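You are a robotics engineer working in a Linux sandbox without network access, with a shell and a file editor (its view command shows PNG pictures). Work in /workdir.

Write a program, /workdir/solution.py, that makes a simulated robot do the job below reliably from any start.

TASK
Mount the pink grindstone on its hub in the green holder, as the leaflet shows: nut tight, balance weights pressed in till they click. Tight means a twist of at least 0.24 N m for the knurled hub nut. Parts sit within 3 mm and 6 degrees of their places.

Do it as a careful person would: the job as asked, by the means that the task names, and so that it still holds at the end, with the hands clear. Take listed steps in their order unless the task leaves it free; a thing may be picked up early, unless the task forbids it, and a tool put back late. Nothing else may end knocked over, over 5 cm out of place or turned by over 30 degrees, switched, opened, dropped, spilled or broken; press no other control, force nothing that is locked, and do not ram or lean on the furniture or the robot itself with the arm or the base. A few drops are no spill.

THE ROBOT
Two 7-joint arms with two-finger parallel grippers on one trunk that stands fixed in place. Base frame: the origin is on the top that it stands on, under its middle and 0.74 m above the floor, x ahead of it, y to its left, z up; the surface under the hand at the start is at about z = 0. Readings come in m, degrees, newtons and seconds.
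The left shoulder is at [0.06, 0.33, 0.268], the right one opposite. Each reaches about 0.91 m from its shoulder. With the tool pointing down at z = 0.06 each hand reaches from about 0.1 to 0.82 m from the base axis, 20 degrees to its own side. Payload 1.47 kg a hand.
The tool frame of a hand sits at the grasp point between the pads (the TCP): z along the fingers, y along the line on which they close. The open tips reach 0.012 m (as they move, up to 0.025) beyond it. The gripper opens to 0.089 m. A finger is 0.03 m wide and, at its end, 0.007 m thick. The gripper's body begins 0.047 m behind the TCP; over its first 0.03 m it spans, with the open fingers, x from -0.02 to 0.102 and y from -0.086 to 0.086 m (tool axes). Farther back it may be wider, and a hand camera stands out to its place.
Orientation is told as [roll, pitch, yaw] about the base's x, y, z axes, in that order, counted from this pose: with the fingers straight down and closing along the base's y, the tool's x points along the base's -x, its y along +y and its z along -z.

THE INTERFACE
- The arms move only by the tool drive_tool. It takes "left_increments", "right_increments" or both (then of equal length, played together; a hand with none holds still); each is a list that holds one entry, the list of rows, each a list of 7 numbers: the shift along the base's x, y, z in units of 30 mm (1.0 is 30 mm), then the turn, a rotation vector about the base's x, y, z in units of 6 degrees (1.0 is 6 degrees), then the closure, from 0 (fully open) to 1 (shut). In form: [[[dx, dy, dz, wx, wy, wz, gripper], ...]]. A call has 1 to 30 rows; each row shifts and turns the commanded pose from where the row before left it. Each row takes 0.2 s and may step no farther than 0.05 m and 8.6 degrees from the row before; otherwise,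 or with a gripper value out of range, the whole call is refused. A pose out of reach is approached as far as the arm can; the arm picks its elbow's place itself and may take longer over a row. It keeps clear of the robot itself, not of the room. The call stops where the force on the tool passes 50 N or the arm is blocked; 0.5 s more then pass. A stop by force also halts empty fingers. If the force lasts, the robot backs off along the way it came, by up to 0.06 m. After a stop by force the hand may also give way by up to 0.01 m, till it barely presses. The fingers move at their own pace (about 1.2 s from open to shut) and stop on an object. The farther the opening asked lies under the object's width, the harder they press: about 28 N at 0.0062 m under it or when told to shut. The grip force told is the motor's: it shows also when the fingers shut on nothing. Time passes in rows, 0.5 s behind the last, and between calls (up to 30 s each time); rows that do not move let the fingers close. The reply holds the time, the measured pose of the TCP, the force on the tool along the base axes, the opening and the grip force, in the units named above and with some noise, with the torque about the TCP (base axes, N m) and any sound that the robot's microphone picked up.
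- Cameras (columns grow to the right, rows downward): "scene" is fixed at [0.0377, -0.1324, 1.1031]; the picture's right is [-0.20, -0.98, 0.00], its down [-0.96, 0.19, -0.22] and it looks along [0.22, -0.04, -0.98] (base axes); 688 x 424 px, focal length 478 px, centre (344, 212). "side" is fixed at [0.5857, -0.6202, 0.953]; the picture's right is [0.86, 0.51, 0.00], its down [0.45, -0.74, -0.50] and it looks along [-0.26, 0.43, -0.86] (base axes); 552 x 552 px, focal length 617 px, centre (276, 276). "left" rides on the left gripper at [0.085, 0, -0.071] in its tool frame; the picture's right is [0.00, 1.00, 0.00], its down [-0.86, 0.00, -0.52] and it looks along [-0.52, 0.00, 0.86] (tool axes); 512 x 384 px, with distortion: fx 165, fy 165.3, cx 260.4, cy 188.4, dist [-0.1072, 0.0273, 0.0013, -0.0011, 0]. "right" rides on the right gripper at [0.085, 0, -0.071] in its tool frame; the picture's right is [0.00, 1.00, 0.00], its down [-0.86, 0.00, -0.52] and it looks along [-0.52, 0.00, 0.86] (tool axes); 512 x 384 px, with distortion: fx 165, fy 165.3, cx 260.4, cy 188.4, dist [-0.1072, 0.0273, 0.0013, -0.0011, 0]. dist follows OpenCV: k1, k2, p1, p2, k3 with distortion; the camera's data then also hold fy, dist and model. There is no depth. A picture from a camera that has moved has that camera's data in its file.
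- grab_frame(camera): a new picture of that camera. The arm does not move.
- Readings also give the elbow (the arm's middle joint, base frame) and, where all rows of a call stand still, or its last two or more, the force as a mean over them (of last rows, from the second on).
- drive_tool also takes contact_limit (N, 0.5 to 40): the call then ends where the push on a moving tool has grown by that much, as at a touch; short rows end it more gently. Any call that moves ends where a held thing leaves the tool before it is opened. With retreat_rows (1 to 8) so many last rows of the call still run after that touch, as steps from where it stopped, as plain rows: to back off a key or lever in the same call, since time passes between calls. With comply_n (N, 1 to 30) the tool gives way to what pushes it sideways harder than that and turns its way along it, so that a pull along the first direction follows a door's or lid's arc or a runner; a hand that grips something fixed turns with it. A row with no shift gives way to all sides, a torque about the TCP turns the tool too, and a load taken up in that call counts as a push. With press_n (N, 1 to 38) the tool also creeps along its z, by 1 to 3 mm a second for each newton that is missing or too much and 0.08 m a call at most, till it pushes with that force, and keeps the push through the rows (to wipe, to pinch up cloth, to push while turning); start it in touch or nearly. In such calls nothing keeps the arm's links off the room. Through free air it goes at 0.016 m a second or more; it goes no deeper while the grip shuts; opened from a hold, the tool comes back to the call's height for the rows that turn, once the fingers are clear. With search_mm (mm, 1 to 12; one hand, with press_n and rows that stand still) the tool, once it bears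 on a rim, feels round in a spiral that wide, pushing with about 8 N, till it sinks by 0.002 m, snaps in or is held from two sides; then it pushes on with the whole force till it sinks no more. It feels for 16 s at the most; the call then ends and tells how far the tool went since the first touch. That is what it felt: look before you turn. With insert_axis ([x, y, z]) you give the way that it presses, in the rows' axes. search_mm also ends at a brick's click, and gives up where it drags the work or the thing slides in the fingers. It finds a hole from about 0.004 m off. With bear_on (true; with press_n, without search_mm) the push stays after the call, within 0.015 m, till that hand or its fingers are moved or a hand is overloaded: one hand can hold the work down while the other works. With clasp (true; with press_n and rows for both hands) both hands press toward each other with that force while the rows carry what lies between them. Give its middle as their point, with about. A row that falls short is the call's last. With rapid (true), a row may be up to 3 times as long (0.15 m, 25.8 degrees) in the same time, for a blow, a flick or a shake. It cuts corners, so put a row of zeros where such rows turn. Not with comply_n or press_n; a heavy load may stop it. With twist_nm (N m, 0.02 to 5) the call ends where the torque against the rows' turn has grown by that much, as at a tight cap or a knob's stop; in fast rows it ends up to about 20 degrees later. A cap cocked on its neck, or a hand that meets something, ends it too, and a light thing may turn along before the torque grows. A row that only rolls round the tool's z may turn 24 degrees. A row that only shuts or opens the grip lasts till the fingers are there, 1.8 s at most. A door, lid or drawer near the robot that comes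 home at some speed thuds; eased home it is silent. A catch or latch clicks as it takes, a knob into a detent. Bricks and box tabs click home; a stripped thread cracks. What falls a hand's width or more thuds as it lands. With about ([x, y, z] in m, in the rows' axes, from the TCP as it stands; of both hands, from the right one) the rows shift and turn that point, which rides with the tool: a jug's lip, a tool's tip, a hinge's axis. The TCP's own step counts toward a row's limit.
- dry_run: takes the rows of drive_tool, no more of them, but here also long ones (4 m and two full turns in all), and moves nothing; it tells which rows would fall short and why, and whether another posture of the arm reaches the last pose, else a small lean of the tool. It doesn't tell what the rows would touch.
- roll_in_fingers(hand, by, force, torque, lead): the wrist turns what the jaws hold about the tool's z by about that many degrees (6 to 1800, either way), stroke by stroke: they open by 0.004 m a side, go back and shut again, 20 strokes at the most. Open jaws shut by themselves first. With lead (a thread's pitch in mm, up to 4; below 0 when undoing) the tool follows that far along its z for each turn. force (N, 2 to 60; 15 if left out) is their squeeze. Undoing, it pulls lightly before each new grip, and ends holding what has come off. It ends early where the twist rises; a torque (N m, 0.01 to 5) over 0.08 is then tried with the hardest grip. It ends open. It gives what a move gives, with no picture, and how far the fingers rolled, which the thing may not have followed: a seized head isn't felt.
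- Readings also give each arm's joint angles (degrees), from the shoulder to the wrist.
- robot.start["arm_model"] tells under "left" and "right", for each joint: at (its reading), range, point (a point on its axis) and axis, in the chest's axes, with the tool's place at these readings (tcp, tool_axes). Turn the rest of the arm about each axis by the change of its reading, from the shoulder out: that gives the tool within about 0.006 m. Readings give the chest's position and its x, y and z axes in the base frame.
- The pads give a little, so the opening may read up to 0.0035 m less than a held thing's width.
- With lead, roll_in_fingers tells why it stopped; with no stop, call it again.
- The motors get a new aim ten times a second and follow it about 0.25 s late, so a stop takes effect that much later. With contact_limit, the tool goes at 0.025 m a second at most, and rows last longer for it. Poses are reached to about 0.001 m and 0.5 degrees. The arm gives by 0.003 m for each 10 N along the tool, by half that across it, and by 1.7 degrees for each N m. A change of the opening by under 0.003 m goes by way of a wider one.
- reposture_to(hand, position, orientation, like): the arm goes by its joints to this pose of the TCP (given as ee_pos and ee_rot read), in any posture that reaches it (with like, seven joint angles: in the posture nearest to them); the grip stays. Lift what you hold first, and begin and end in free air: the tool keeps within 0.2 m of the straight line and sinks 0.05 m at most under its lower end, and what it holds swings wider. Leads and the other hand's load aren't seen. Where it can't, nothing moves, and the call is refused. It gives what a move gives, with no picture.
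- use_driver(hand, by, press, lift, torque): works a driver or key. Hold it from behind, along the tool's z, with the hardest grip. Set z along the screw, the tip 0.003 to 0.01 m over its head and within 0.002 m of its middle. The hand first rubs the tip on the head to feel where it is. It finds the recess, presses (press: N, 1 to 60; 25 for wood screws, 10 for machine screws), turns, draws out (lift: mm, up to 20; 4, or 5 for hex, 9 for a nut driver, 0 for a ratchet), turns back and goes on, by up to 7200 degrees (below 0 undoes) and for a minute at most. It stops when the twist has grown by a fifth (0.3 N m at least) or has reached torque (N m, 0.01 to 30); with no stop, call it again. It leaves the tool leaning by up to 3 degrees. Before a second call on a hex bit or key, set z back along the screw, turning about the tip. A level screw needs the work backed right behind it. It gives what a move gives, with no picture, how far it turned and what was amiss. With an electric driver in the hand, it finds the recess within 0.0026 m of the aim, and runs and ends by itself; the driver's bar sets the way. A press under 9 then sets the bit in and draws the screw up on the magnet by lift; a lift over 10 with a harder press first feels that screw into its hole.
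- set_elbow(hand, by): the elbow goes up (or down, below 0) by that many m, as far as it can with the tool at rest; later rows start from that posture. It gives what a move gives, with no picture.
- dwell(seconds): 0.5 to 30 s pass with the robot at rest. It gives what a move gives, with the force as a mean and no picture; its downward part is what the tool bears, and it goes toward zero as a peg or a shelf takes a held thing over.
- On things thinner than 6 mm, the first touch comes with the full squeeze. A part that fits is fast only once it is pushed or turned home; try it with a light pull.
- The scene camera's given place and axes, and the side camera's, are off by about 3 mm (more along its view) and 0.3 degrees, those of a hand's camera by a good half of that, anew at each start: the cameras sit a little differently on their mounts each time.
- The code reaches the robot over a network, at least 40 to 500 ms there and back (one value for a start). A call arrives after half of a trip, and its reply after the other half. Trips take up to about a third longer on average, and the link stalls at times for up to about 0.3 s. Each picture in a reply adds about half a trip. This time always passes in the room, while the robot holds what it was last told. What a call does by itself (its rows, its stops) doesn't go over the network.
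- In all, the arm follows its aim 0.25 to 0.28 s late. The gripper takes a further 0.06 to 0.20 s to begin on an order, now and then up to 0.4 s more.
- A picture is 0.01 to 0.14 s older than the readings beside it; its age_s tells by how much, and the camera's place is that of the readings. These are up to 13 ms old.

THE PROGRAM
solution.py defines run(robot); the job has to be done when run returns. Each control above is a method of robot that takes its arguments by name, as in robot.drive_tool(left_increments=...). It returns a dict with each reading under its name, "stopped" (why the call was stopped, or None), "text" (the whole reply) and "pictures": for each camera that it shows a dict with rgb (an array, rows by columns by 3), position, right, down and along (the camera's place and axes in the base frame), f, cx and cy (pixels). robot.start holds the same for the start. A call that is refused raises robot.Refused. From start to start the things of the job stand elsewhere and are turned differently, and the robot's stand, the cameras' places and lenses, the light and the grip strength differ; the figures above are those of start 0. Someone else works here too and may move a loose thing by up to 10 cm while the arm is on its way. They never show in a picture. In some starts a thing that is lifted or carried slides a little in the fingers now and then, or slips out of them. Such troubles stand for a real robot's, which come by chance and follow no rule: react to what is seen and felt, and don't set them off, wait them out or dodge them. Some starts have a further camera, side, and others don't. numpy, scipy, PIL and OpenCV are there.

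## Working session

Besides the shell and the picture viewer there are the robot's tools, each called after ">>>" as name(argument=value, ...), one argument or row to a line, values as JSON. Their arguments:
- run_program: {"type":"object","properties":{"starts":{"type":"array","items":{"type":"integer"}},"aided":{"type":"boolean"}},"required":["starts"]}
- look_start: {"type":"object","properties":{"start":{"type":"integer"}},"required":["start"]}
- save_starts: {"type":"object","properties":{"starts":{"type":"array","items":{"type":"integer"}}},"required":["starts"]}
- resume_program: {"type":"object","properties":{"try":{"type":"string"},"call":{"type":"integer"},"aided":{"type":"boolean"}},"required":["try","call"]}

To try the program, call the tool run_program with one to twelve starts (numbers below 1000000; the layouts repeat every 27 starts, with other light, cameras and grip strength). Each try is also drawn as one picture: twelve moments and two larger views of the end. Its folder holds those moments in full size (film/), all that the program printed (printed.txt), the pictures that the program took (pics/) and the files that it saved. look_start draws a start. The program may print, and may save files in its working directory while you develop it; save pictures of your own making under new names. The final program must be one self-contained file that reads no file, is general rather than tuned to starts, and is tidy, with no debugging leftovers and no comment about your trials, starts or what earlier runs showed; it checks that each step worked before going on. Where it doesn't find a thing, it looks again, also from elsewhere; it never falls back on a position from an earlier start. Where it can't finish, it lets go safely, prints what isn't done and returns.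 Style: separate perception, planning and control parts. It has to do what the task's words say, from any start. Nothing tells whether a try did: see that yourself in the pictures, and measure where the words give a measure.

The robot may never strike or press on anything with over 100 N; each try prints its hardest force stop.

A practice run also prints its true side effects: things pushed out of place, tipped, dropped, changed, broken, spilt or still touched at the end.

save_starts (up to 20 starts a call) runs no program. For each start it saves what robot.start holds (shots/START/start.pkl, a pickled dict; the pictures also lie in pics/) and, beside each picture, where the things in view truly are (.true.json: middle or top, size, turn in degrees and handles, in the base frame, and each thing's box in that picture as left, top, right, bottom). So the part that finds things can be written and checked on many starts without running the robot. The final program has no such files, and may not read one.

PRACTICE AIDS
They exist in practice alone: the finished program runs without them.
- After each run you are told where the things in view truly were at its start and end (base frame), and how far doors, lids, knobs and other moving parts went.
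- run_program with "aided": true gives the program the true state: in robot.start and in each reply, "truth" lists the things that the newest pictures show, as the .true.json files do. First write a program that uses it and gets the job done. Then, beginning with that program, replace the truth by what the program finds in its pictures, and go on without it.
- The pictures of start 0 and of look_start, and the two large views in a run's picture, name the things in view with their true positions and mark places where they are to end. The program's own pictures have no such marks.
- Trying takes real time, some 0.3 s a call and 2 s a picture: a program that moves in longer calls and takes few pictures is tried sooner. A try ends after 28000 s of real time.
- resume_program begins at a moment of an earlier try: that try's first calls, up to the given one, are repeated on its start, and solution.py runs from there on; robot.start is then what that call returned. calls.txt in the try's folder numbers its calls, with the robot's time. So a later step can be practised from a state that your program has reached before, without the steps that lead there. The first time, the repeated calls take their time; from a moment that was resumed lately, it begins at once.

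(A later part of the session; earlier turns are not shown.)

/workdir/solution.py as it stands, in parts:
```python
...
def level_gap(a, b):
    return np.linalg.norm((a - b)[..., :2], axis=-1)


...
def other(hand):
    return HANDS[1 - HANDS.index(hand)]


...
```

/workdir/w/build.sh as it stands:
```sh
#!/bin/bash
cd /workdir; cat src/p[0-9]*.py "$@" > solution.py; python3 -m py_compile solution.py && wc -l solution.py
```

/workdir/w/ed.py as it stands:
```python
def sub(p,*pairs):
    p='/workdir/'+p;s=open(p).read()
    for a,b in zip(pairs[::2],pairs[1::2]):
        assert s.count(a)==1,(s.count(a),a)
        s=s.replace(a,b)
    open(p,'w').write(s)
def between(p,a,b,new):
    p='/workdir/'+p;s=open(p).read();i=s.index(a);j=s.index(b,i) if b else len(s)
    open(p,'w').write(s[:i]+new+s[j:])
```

>>> run_program(
  starts=[4004,181],
  aided=true,
)

```text
start 4004: the program ran to its end; ended at 804 s after 274 calls; force stops 0; side effects: none; picture: runs/058_start4004/film.png
truly, at the start (base frame, m): wheel hub middle [0.359, 0.399, 0.035], turned 25.0 degrees; blue card blotter middle [0.262, 0.235, 0.021], turned -108.0 degrees; pink grindstone middle [0.323, -0.284, 0.038], turned -88.0 degrees; blue card blotter middle [0.233, 0.144, 0.021], turned -108.0 degrees; outer flange middle [0.169, 0.038, 0.006], turned 19.0 degrees; knurled hub nut middle [0.182, -0.184, 0.01], turned -146.0 degrees; brass balance weight middle [0.178, -0.117, 0.012], turned 119.0 degrees; brass balance weight middle [0.339, -0.174, 0.012], turned 121.0 degrees; brass balance weight middle [0.43, -0.298, 0.012], turned 166.0 degrees; wheel rest middle [0.323, -0.284, 0.019], turned -88.0 degrees; leaflet middle [0.644, -0.066, 0.133], turned -98.0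 degrees; weight block middle [0.255, -0.31, 0.007], turned -90.0 degrees; blotter board middle [0.248, 0.19, 0.013], turned -108.0 degrees
truly, at the end (base frame, m): wheel hub middle [0.359, 0.399, 0.035], turned 25.0 degrees; blue card blotter middle [0.262, 0.235, 0.021], turned -108.0 degrees; pink grindstone middle [0.323, -0.284, 0.038], turned -88.0 degrees; blue card blotter middle [0.233, 0.144, 0.021], turned -108.0 degrees; outer flange middle [0.169, 0.038, 0.006], turned 19.0 degrees; knurled hub nut middle [0.182, -0.184, 0.01], turned -146.0 degrees; brass balance weight middle [0.43, 0.206, 0.006], turned 180.0 degrees; brass balance weight middle [0.428, 0.123, 0.006], turned 135.0 degrees; brass balance weight middle [0.409, 0.065, 0.006], turned 136.0 degrees; weight block middle [0.255, -0.31, 0.007], turned -90.0 degrees; blotter board middle [0.248, 0.19, 0.013], turned -108.0 degrees; wheel rest middle [0.323, -0.284, 0.019], turned -88.0 degrees
TEST nudge lean 0 -> 90 moved 50 mm, count 3
TEST shifted right [-0.0133  0.      0.0207] True weight [ 178.3 -116.8    0. ] ax [0. 0.]
TEST nudge lean 90 -> 90 moved 45 mm, count 3
TEST shifted right [0.0137 0.     0.0208] True weight [430.  216.9   6. ] ax [  0.3 -57.3]
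TEST nudge lean 0 -> 90 moved 48 mm, count 3
TEST shifted right [0.0079 0.     0.0212] True weight [419.9 115.6   6. ] ax [41. 40.]

start 181: the program ran to its end; ended at 525 s after 220 calls; force stops 0; side effects: none; picture: runs/058_start181/film.png
truly, at the start (base frame, m): wheel hub middle [0.098, -0.074, 0.035], turned -75.0 degrees; blue card blotter middle [0.086, 0.173, 0.021], turned -50.0 degrees; pink grindstone middle [0.427, -0.285, 0.038], turned -48.0 degrees; blue card blotter middle [0.148, 0.1, 0.021], turned -50.0 degrees; outer flange middle [0.184, -0.223, 0.006], turned 112.0 degrees; knurled hub nut middle [0.346, -0.455, 0.01], turned 119.0 degrees; brass balance weight middle [0.265, -0.436, 0.012], turned -9.0 degrees; brass balance weight middle [0.355, -0.049, 0.012], turned -83.0 degrees; brass balance weight middle [0.459, -0.497, 0.012], turned -94.0 degrees; leaflet middle [0.515, 0.034, 0.133], turned -42.0 degrees; weight block middle [0.399, -0.393, 0.007], turned -45.0 degrees; wheel rest middle [0.427, -0.285, 0.019], turned -48.0 degrees
truly, at the end (base frame, m): wheel hub middle [0.098, -0.074, 0.035], turned -75.0 degrees; blue card blotter middle [0.086, 0.173, 0.021], turned -50.0 degrees; pink grindstone middle [0.427, -0.285, 0.038], turned -48.0 degrees; blue card blotter middle [0.148, 0.1, 0.021], turned -50.0 degrees; outer flange middle [0.184, -0.223, 0.006], turned 112.0 degrees; knurled hub nut middle [0.346, -0.455, 0.01], turned 119.0 degrees; brass balance weight middle [0.577, -0.32, 0.006], turned -134.0 degrees; brass balance weight middle [0.456, -0.314, 0.006], turned -20.0 degrees; brass balance weight middle [0.555, -0.313, 0.006], turned 0.0 degrees; black crate middle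 [0.817, -0.223, 0.052], turned -42.0 degrees; weight block middle [0.399, -0.393, 0.007], turned -45.0 degrees; wheel rest middle [0.427, -0.285, 0.019], turned -48.0 degrees; blotter board middle [0.117, 0.136, 0.013], turned -50.0 degrees
TEST nudge lean 0 -> 90 moved 36 mm, count 3
TEST shifted right [-0.013   0.      0.0211] True weight [355.1 -48.6   0. ] ax [0. 0.]
TEST nudge lean 0 -> 90 moved 44 mm, count 2
TEST shifted right [0.0069 0.     0.0204] True weight [ 265.2 -436.     0. ] ax [0. 0.]
CRASH ValueError: min() iterable argument is empty
```

```bash
cd /workdir && tail -14 runs/058_start181/log.txt | grep -v "\^\|~~" | cut -c1-160 | tail -7; for s in 181 4004; do grep "<< release\|>> note\|##\|>> nudge" runs/058_start$s/log.txt | sed -n '2,$p' | cut -c1-170; echo; done
```

```text
    part = it(); before = part.middle; lean = part.lean
  File "solution.py", line 2703, in it
    def it(): return max(b.loose('weight'), key=lambda q: min(level_gap(q.middle, o) for o in others))
  File "solution.py", line 2703, in <lambda>
    def it(): return max(b.loose('weight'), key=lambda q: min(level_gap(q.middle, o) for o in others))
ValueError: min() iterable argument is empty

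<< release weight [ 569.9 -314.9   -0.1] ax [0.  0.1]
>> note [[weight [ 570.1 -314.7    0. ] ax [0. 0.]; stone [ 427.9 -284.3   30. ] ax [0. 0.]]]
>> nudge [weight [ 570.1 -314.7    0. ] ax [0. 0.]]
>> note [[weight [ 594.8 -326.1    6. ] ax [ 16.4 -54.9]; stone [ 427.7 -284.2   30. ] ax [0. 0.]]]
## TEST nudge lean 0 -> 90 moved 36 mm, count 3
<< release weight [ 569.1 -302.9    6.1] ax [  0.2 -57.3]
>> note [[stone [ 426.9 -285.1   30. ] ax [0. 0.]]]
## TEST shifted right [-0.013   0.      0.0211] True weight [355.1 -48.6   0. ] ax [0. 0.]
<< release weight [215.5 -17.4  -0.1] ax [0.1 0.1]
>> note [[weight [215.2 -17.4   0. ] ax [0. 0.]; blotter [147.4  99.4  20. ] ax [0. 0.]; hub [ 97.1 -74.8   0. ] ax [0. 0.]]]
>> nudge [weight [215.2 -17.4   0. ] ax [0. 0.]]
>> note [[weight [249.  -13.9   6. ] ax [44.2 36.5]; blotter [147.4  99.5  20. ] ax [0. 0.]; hub [ 97.7 -74.8   0. ] ax [0. 0.]]]
## TEST nudge lean 0 -> 90 moved 44 mm, count 2
<< release weight [ 569.4 -301.3   17.8] ax [ -0.1 -57.3]
>> note [[stone [ 426.8 -284.9   30. ] ax [0. 0.]]]
## TEST shifted right [0.0069 0.     0.0204] True weight [ 265.2 -436.     0. ] ax [0. 0.]
<< release weight [ 565.7 -310.7    1.9] ax [ 31.1 -31.1]
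>> note [[weight [ 555.  -301.5    6. ] ax [  0.7 -57.3]; weight [ 568.8 -311.6    6. ] ax [ 41.1 -39.9]; stone [ 427.5 -284.1   30. ] ax [0. 0.]]]

<< release weight [390.2  85.3  -0.2] ax [-0.1 -0.1]
>> note [[weight [390.3  85.3   0. ] ax [0. 0.]; blotter [262.  234.9  20. ] ax [0. 0.]; blotter [233.  143.8  20. ] ax [0. 0.]]]
>> nudge [weight [390.3  85.3   0. ] ax [0. 0.]]
>> note [[weight [409.9 117.9   6. ] ax [31.  48.2]; blotter [262.5 234.7  20. ] ax [0. 0.]; blotter [233.4 143.6  20. ] ax [0. 0.]]]
## TEST nudge lean 0 -> 90 moved 50 mm, count 3
<< release weight [381.7  76.8   5.9] ax [40.3 40.7]
>> note [[blotter [262.  235.2  20. ] ax [0. 0.]; blotter [233.1 143.7  20. ] ax [0. 0.]]]
## TEST shifted right [-0.0133  0.      0.0207] True weight [ 178.3 -116.8    0. ] ax [0. 0.]
<< release weight [390.3  85.3  11.9] ax [-0.1  0. ]
>> note [[weight [401.3  56.5   6. ] ax [39.4 41.6]; weight [386.8  90.4   6. ] ax [-49.2  29.3]; blotter [262.7 234.6  20. ] ax [0. 0.]; blotter [233.7 143.7  20. ] ax [
>> nudge [weight [386.8  90.4   6. ] ax [-49.2  29.3]]
>> note [[weight [401.5  56.6   6. ] ax [40.2 40.8]; weight [411.9 128.3   6. ] ax [-49.3  29.2]; blotter [233.2 143.7  20. ] ax [0. 0.]; blotter [262.7 234.6  20. ] ax [
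## TEST nudge lean 90 -> 90 moved 45 mm, count 3
<< release weight [430.4 216.8   5.7] ax [ -0.2 -57.3]
>> note [[weight [430.  216.9   6. ] ax [  0.3 -57.3]; weight [401.2  56.8   6. ] ax [40.4 40.7]; blotter [262.2 235.1  20. ] ax [0. 0.]]]
## TEST shifted right [0.0137 0.     0.0208] True weight [430.  216.9   6. ] ax [  0.3 -57.3]
<< release weight [ 428.7 -214.8   -0.1] ax [ 0.2 -0. ]
>> note [[weight [ 428.7 -214.7    0. ] ax [0. 0.]; stone [ 323.7 -284.1   30. ] ax [0. 0.]]]
>> nudge [weight [ 428.7 -214.7    0. ] ax [0. 0.]]
>> note [[weight [ 447.7 -183.3    6. ] ax [29.8 48.9]; stone [ 323.8 -284.    30. ] ax [0. 0.]]]
## TEST nudge lean 0 -> 90 moved 48 mm, count 3
<< release weight [420.8 115.6   6.2] ax [40.4 40.6]
>> note [[weight [419.9 115.6   6. ] ax [41. 40.]; weight [430.1 216.8   6. ] ax [  0.8 -57.3]; weight [401.3  56.9   6. ] ax [40.1 41. ]; blotter [262.5 234.7  20. ] ax 
## TEST shifted right [0.0079 0.     0.0212] True weight [419.9 115.6   6. ] ax [41. 40.]
## Done: hub into the holder.
```

```bash
cd /workdir; grep -n "phantoms" -r src; grep -n "def nudge" -A45 src/p8_job.py src/p6_control.py src/p7_scout.py | head -120
```

```text
src/p5_planning.py:49:    `phantoms` looked like parts, but could not be taken up; `barred` are stances that have failed in the present step.
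src/p5_planning.py:57:    phantoms: list = field(default_factory=list)
src/p7_scout.py:127:            spots, bench.phantoms = [part.middle for part in bench.phantoms], []
src/p7_scout.py:147:                self.bench.phantoms.append(part)
src/p4_find.py:105:    fixed = [known for known in bench.stack() + bench.phantoms if known.kind == part.kind]
src/p8_job.py:62:        self.bench.phantoms.append(part)
src/p8_job.py:51:    def nudge(self, part):
src/p8_job.py-52-        """Pushes a part that no grip gets at into the open with a fingertip, and looks for it afresh."""
src/p8_job.py-53-        way, stances = self.planner.nudgings(part)
src/p8_job.py-54-        if stance := self.pilot.reach_any([] if part.on_stand else stances):
src/p8_job.py-55-            rig, hand = self.rig, stance.hand
src/p8_job.py-56-            self.scout.expect(part, self.scout.look(hand))
src/p8_job.py-57-            rig.set_opening(hand, 0.0)
src/p8_job.py-58-            rig.shift(hand, -backing(stance.rotation, NUDGE_RISE + 0.002), contact_limit=3)
src/p8_job.py-59-            rig.shift(hand, way, speed=0.01, press_n=2, insert_axis=[0, 0, -1], contact_limit=12)
src/p8_job.py-60-            rig.move(hand, stance.position + way, speed=0.05)
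src/p8_job.py-61-            rig.set_opening(hand, part.shape.grip_width + JAW_ROOM)
src/p8_job.py-62-        self.bench.phantoms.append(part)
src/p8_job.py-63-        self.scout.lose(part)
src/p8_job.py-64-        if stance and self.bench.misses(part.kind):
src/p8_job.py-65-            self.bench.barred.append(stance)
src/p8_job.py-66-        raise Setback(f"no hand could take up the {part.kind} at {part.middle.round(3)}")
src/p8_job.py-67-
src/p8_job.py-68-    def turn_over(self, hand):
src/p8_job.py-69-        """Lays aside a part that proves to be upside down in the hand, to be taken up the right way later."""
src/p8_job.py-70-        self.lift(hand)
src/p8_job.py-71-        self.pilot.held[hand] = self.pilot.held[hand].flipped()
src/p8_job.py-72-        self.lay_aside(hand, (90, 180))
src/p8_job.py-73-
src/p8_job.py-74-    def lay_aside(self, hand, leans):
src/p8_job.py-75-        """Sets the held part down on the bench, with the first of the leans that the hand can give it."""
src/p8_job.py-76-        for lean in leans:
src/p8_job.py-77-            if self.set_down(hand, self.planner.handy_places(self.pilot.held[hand].kind, lean)):
src/p8_job.py-78-                return
src/p8_job.py-79-
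src/p8_job.py-80-    def set_down(self, hand, places):
src/p8_job.py-81-        """Sets the held part down at one of the places on the bench; tells whether the hand got to any.
src/p8_job.py-82-
src/p8_job.py-83-        A weight topples easily, so it is looked for afresh.
src/p8_job.py-84-        """
src/p8_job.py-85-        if not self.pilot.reach_any(self.planner.settings(places, hand, self.pilot.held[hand])):
src/p8_job.py-86-            return False
src/p8_job.py-87-        self.check_grip(hand)
src/p8_job.py-88-        level = places[0][0].foot * UP
src/p8_job.py-89-        self.rig.shift(hand, -backing(self.rig.rotation(hand), self.rise(hand, level) - 0.006), contact_limit=5)
src/p8_job.py-90-        self.lower(hand, level, 3)
src/p8_job.py-91-        part = self.release(hand)
src/p8_job.py-92-        part.foot[2] = level[2]
src/p8_job.py-93-        if part.kind == "weight":
src/p8_job.py-94-            self.scout.lose(part)
src/p8_job.py-95-        else:
src/p8_job.py-96-            self.bench.parts.append(part)
```

```bash
cd /workdir; sed -n 1,50p src/p8_job.py; sed -n 40,110p src/p5_planning.py; sed -n 60,175p src/p7_scout.py; sed -n 98,115p src/p4_find.py
```

```text
ATTEMPTS = 12
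NUT_TORQUES = (0.32, 0.28)
# The hands' push on the stone; one that lies on the fingers would ride up them if it were pushed harder.
CRADLE_FORCE, CLASP_FORCE = 5.0, 18.0
# How high and how slanted a seated part may look; one that is not seated stands higher than that.
SEAT_TOLERANCES = {"hub": (0.005, 6), "blotter": (0.003, 6), "stone": (0.003, 4), "flange": (0.003, 7),
                   "nut": (0.003, 9)}


class Handler:
    """Takes up, carries and sets down parts with one hand."""

    def __init__(self, scout):
        self.scout, self.pilot, self.rig = scout, scout.pilot, scout.rig
        self.planner, self.bench = scout.planner, scout.bench

    def in_hand(self, hand):
        return self.pilot.held[hand].moved(self.rig.rotation(hand), self.rig.position(hand))

    def in_tool_axes(self, hand, part):
        return part.seen_from(self.rig.rotation(hand), self.rig.position(hand))

    def fetch(self, kind, seats):
        """Takes up a loose part of a kind so that it can go to one of the seats for its grip; gives the hand."""
        def onward(hand, held):
            return self.planner.supposing(parts).placings(hand, held, seats(held))

        parts = self.scout.loose(kind)
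        hand = self.take_up(parts, grips, onward)
        if hand is None:
            part = max(parts, key=lambda part: part.fallen)
            if not self.set_aside(part, onward):
                self.nudge(part)
            raise Setback(f"the {kind} first had to be moved to where there is more room")
        return hand

    def set_aside(self, part, onward=None):
        """Moves a loose part to a free spot on the bench, and as nearly upright as can be; tells whether it did."""
        planner = self.planner.supposing([part])
        for lean in sorted({0, 90, *part.shape.toppled}) if part.lying else (0,):
            places = planner.handy_places(part.kind, lean, onward)
            ways = partial(bench_grips, lean=lean) if part.lying else grips
            if hand := self.take_up([part], ways, partial(planner.settings, places)):
                if not self.set_down(hand, places):
                    raise Setback(f"the {hand} arm finds no way to a free spot")
                return True
        return False

    step = max(0.008, 2 * radius)
    return spheres(place.to_base(lattice(spaced(-half_x, half_x, step), spaced(-half_y, half_y, step),
                                         spaced(0, top, 0.05)[1:])), radius)


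@dataclass
class Bench:
    """All that is known of the bench.

    `phantoms` looked like parts, but could not be taken up; `barred` are stances that have failed in the present step.
    """
    holder: Place
    leaflet: Place
    posts: list
    parts: list = field(default_factory=list)
    fixtures: dict = field(default_factory=dict)
    stands: list = field(default_factory=list)
    phantoms: list = field(default_factory=list)
    barred: list = field(default_factory=list)
    surveyed: bool = False

    def loose(self, kind=None):
        return [part for part in self.parts if not part.mounted and kind in (None, part.kind)]

    def stack(self, kind=None):
        return [part for part in self.parts if part.mounted and kind in (None, part.kind)]

    def unmounted(self, kind):
        return COUNTS[kind] - len(self.stack(kind))

    def misses(self, kind):
        return len(self.loose(kind)) < self.unmounted(kind)

    def bars(self, stance):
        return any(alike(stance, bad) and np.linalg.norm(stance.position - bad.position) < 0.03 for bad in self.barred)

    def beneath(self, part):
        """The mounted parts that a loose part lies on."""
        if level_gap(part.foot, self.holder.origin) < 0.012:
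            return self.stack()
        return self.stack("stone") if part.lying and part.ground > STONE_SEAT else []

    def note(self, found):
        """Takes in newly seen loose parts; one too many of a kind counts only if it can be a known one, moved."""
        def gap(first, second):
            return level_gap(first.middle, second.middle) if first.kind == second.kind else np.inf

        unseen = [part for part in self.loose() if all(gap(part, new) > 0.012 for new in found)]
        found = sorted(found, key=lambda new: min((gap(part, new) for part in self.loose()), default=1.0) > 0.012)
        self.parts = self.stack() + unseen
        for new in found:
            if not self.misses(new.kind):
                moved = min(unseen, key=partial(gap, new), default=None)
                if moved is None or gap(moved, new) > MOST_MOVED:
                    continue
                unseen.remove(moved)
                self.parts.remove(moved)
            self.parts.append(new)
            if abs(new.foot[2] - STAND_HEIGHTS.get(new.kind, np.inf)) < 0.002:
                stand = stand_spheres(new)
                self.stands = [old for old in self.stands if level_gap(old[0], stand[0]) > 0.005] + [stand]

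    def bounds(self):
        corners = self.holder.to_base(lattice(BENCH_DEPTH, BENCH_WIDTH, [0.0]))
        return corners.min(axis=0), corners.max(axis=0)

    def open_at(self, points):
        """Where neither the leaflet, nor the robot, nor the crate takes up the bench."""
        local = self.leaflet.to_local(points)
        free = self.covers(points, 0.02) & ((local[..., 0] < 0) | (np.abs(local[..., 1]) > LEAFLET_WIDTH / 2 + 0.01))
        for post in self.posts:
        bench.leaflet = find_leaflet(views, bench.holder) or bench.leaflet
        bench.fixtures = find_fixtures(bench, views)
        bench.note(find_loose_parts(bench, views, *bench.bounds()))
        if any(map(bench.misses, COUNTS)):
            self.search_bench()
        bench.surveyed = True

    def calibrate(self, views):
        """Fits the holder and the hands' cameras to the views, to which more are added while the fit is poor."""
        holder, errors, support = calibrate(views, self.bench.holder)
        for swerve in (-30.0, 15.0):
            if support < 0.62:
                views += [view for hand in HANDS for view in self.circle_holder(hand, swerve)]
                holder, errors, support = calibrate(views, holder)
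        if support < 0.5:
            raise Trouble("the holder's edges do not fit the pictures of the hands' cameras")
        self.bench.holder, self.rig.mount_errors = holder, errors
        for view in views:
            view.remount(errors.get(view.camera, np.zeros(6)))

    def circle_holder(self, hand, swerve=0.0):
        """Close views of the holder from four sides, in turn along the fingers and from straight above."""
        rotations, views = tool_rotation(0.0, YAWS), []
        wrists = np.copysign(1, self.rig.joints()[hand][6]) * np.array([135, 45, -45, -135]) + swerve
        for wrist, aside in zip(wrists, (0.06, 0.0, 0.06, 0.0)):
            stances = self.planner.stances(
                hand, self.bench.holder.origin + 0.105 * UP - aside * rotations[:, :, 0], rotations, np.zeros(3),
                hand_boxes(FULL_OPENING, FULL_OPENING), self.planner.obstacles(), least=0.012)
            if self.pilot.reach_any([replace(stance, cost=abs(stance.joints[6] - wrist)) for stance in stances]):
                views += self.look(hand)
        return views

    def search_bench(self):
        views = [view for hand, sides in SURVEY_SIDES.items() for side in (1.1 * sides[0], 0.6 * sides[1])
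                 for depth in (-0.14, 0.08) for view in self.look_over(hand, depth, side)]
        self.bench.leaflet = find_leaflet(views + self.look("scene"), self.bench.holder) or self.bench.leaflet
        self.bench.note(find_loose_parts(self.bench, views, *self.bench.bounds()))

    def search_near(self, point):
        """Looks afresh, from three sides, at the bench around a point."""
        point, inward, views = point * [1, 1, 0], self.bench.holder.origin - point * [1, 1, 0], []
        for offset in 0.085 * heading(self.bench.holder.yaw + np.array([70.0, 180.0, 290.0])):
            views += self.look_from([point + offset + share * inward + 0.24 * UP for share in (0.0, 0.25, 0.5)])
        self.bench.note(find_loose_parts(self.bench, views, point - 0.18, point + 0.18))

    def search_for(self, kind, points):
        """Searches round one point after another, till no part of a kind is missing."""
        while points and self.bench.misses(kind):
            self.search_near(points[0])
            points = [point for point in points if level_gap(point, points[0]) > 0.13]

    def lose(self, part):
        """Forgets a part that is not where it was thought to be; looks there, and on the way on which it slipped."""
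        if part in self.bench.parts:
            self.bench.parts.remove(part)
        trail, self.pilot.trail = self.pilot.trail, []
        self.search_for(part.kind, [part.middle] + trail)

    def loose(self, kind):
        """The loose parts of a kind; at least one."""
        bench = self.bench
        if not bench.loose(kind):
            self.search_bench()
        if not bench.loose(kind):
            spots = lattice([-0.22, 0.0, 0.22], spaced(-0.44, 0.48, 0.23), [0.0])
            self.search_for(kind, list(bench.holder.to_base(sorted(spots, key=np.linalg.norm))))
        if not bench.loose(kind):
            spots, bench.phantoms = [part.middle for part in bench.phantoms], []
            self.search_for(kind, spots)
        if not bench.loose(kind):
            raise Trouble(f"no loose {kind} is to be seen in a pose from which it can be mounted")
        return bench.loose(kind)

    @staticmethod
    def confirm(part, views):
        """Makes a part's place more exact; false if the views show that it is not there."""
        seen, support = fit_resting(views, [part], 0.004)
        if support < 0.75 * LEAST_SUPPORT[part.kind]:
            return share_in_sight(views, part) < 0.4
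        part.foot, part.axis = seen.foot, seen.axis
        return True

    def expect(self, part, views):
        """Makes sure that a part and its neighbours are where they are thought to be, or else looks for them."""
        if not self.confirm(part, views):
            self.lose(part)
            if self.bench.misses(part.kind):
                self.bench.phantoms.append(part)
            raise Setback(f"the {part.kind} is no longer where it was seen")
        strays = [stray for stray in self.strayed(views, part.middle) if stray.kind not in self.doubted]
        if strays:
            self.doubted.add(strays[0].kind)
            self.search_near(strays[0].middle)
            raise Setback(f"a {strays[0].kind} nearby did not show where it was seen")

    def strayed(self, views, point):
        """The loose parts near a point that the views should show plainly, but do not."""
        return [part for part in self.bench.loose()
                if level_gap(part.middle, point) < 0.2 and share_in_sight(views, part) == 1
                and fit_resting(views, [part], 0.004)[1] < 0.6 * LEAST_SUPPORT[part.kind]]

    def circle_stack(self, count):
        """Close views of the stack from several sides, with the nearer hand."""
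        hand = min(HANDS, key=lambda hand: np.linalg.norm(self.rig.position(hand) - self.bench.holder.origin))
        views, first = [], azimuth(self.rig.rotation(hand)[:, 0])
        for bearing in first + np.arange(count) * 120.0:
            eyes = [self.bench.holder.origin + 0.05 * heading(bearing + swerve) + 0.225 * UP for swerve in (0, 35, -35)]
            views += self.look_from(eyes, [hand], (0,), bearing + np.array([180.0, 150.0, 210.0]))
        if len(views) < 2:
            views += self.look(hand)
        return views
    found = {name: chart.best_place(name, yaws[name], allowed) for name in yaws}
    return {name: place for name, (place, score) in found.items() if score > 0.3}


def is_distinct(part, sureness, found, bench):
    """Whether a find is not merely something found already, mounted, fixed, or known to be of another kind."""
    rivals = [known for known in bench.loose() if known.kind != part.kind and sureness < SURE_SUPPORT[part.kind] + 0.1]
    fixed = [known for known in bench.stack() + bench.phantoms if known.kind == part.kind]
    within = bench.stack("flange") if part.kind == "weight" else []
    return (all(level_gap(part.middle, known.middle) > 0.011 for known in found)
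            and all(level_gap(part.middle, known.middle) > known.shape.radius + 0.003 for known in within)
            and all(level_gap(part.middle, known.middle) > max(1.5 * min(part.shape.radius, known.shape.radius), 0.025)
                    for known in rivals)
            and all(np.linalg.norm(part.middle - known.middle) > 0.009 for known in fixed))


def find_loose_parts(bench, views, low, high):
    """The parts that the views show within a rectangle, as many as are still to be mounted."""
```

```bash
cd /workdir/w && cat > e103.py <<'EOF'
from ed import *
sub("src/p8_job.py",
'''        part.foot[2] = level[2]
        if part.kind == "weight":
''',
'''        part.foot[2] = level[2]
        self.bench.phantoms = [other for other in self.bench.phantoms if level_gap(other.middle, part.middle) > 0.04]
        if part.kind == "weight":
''')
EOF
python3 e103.py; cd /workdir; w/build.sh; wc -l solution.py; awk 'length>120' solution.py; grep -n -i "dbg\|truth\|open(\|start [0-9]\|trial" solution.py; python3 -m pyflakes solution.py 2>&1 | head; python3 -c "import ast;ast.parse(open('solution.py').read())"; diff w/solution_054.py solution.py
```

```text
2577 solution.py
2577 solution.py
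669:        def misses(trial):
670:            *parameters, swell = trial * spreads
673:            return np.concatenate(rows + [0.3 * trial * targets[0][2].max()])
python3.13: No module named pyflakes
979,980c979
<     `phantoms` looked like parts, but could not be taken up. `barred` are stances over the holder
<     from which the robot has found, in the present step, that it cannot go down.
---
>     `phantoms` looked like parts, but could not be taken up; `barred` are stances that have failed in the present step.
1003a1003,1005
>     def bars(self, stance):
>         return any(alike(stance, bad) and np.linalg.norm(stance.position - bad.position) < 0.03 for bad in self.barred)
> 
1182c1184,1187
<     """Ways to hold a toppled part across one of its sections, such that it can be set down with the given lean."""
---
>     """Ways to hold a toppled part across one of its sections, such that it can be set down with the given lean.
> 
>     It is held where the fingers reach deepest or, for cramped places, near either of their sides.
>     """
1198,1200c1203,1207
<         if depths[best] > -0.2 * (top - bottom):
<             foot = np.array([across[best, 0], 0.0, tip - depths[best]]) - middle * axis
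<             yield Part(part.kind, foot, axis, span=2 * radius), (slant / 25) ** 2 - 400 * min(depths[best], 0)
---
>         for spot in sorted({best, 0, len(across) - 1}):
>             if depths[spot] > -0.2 * (top - bottom):
>                 foot = np.array([across[spot, 0], 0.0, tip - depths[spot]]) - middle * axis
>                 yield (Part(part.kind, foot, axis, span=2 * radius),
>                        (slant / 25) ** 2 - 400 * min(depths[spot], 0) + 2 * (spot != best))
1298c1305,1306
<         return [Stance(hand, *entry) for entry in zip(positions + ways, rotations, high, costs) if entry[-1] < 8]
---
>         stances = [Stance(hand, *entry) for entry in zip(positions + ways, rotations, high, costs)]
>         return [stance for stance in stances if stance.cost < 8 and not self.bench.bars(stance)]
1304,1306c1312,1313
<         stances = self.stances(hand, feet - rotations @ held.foot, rotations, carried(feet) - feet,
<                                hand_boxes(width, width + JAW_ROOM), self.obstacles_round_stack())
<         return [stance for stance in stances if not any(alike(stance, bad) for bad in self.bench.barred)]
---
>         return self.stances(hand, feet - rotations @ held.foot, rotations, carried(feet) - feet,
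>                             hand_boxes(width, width + JAW_ROOM), self.obstacles_round_stack())
2012c2019
<         if not part.on_stand and (stance := self.pilot.reach_any(stances)):
---
>         if stance := self.pilot.reach_any([] if part.on_stand else stances):
2016c2023
<             rig.shift(hand, -(NUDGE_RISE + 0.002) * UP, contact_limit=3)
---
>             rig.shift(hand, -backing(stance.rotation, NUDGE_RISE + 0.002), contact_limit=3)
2021a2029,2030
>         if stance and self.bench.misses(part.kind):
>             self.bench.barred.append(stance)
2048a2058
>         self.bench.phantoms = [other for other in self.bench.phantoms if level_gap(other.middle, part.middle) > 0.04]
```

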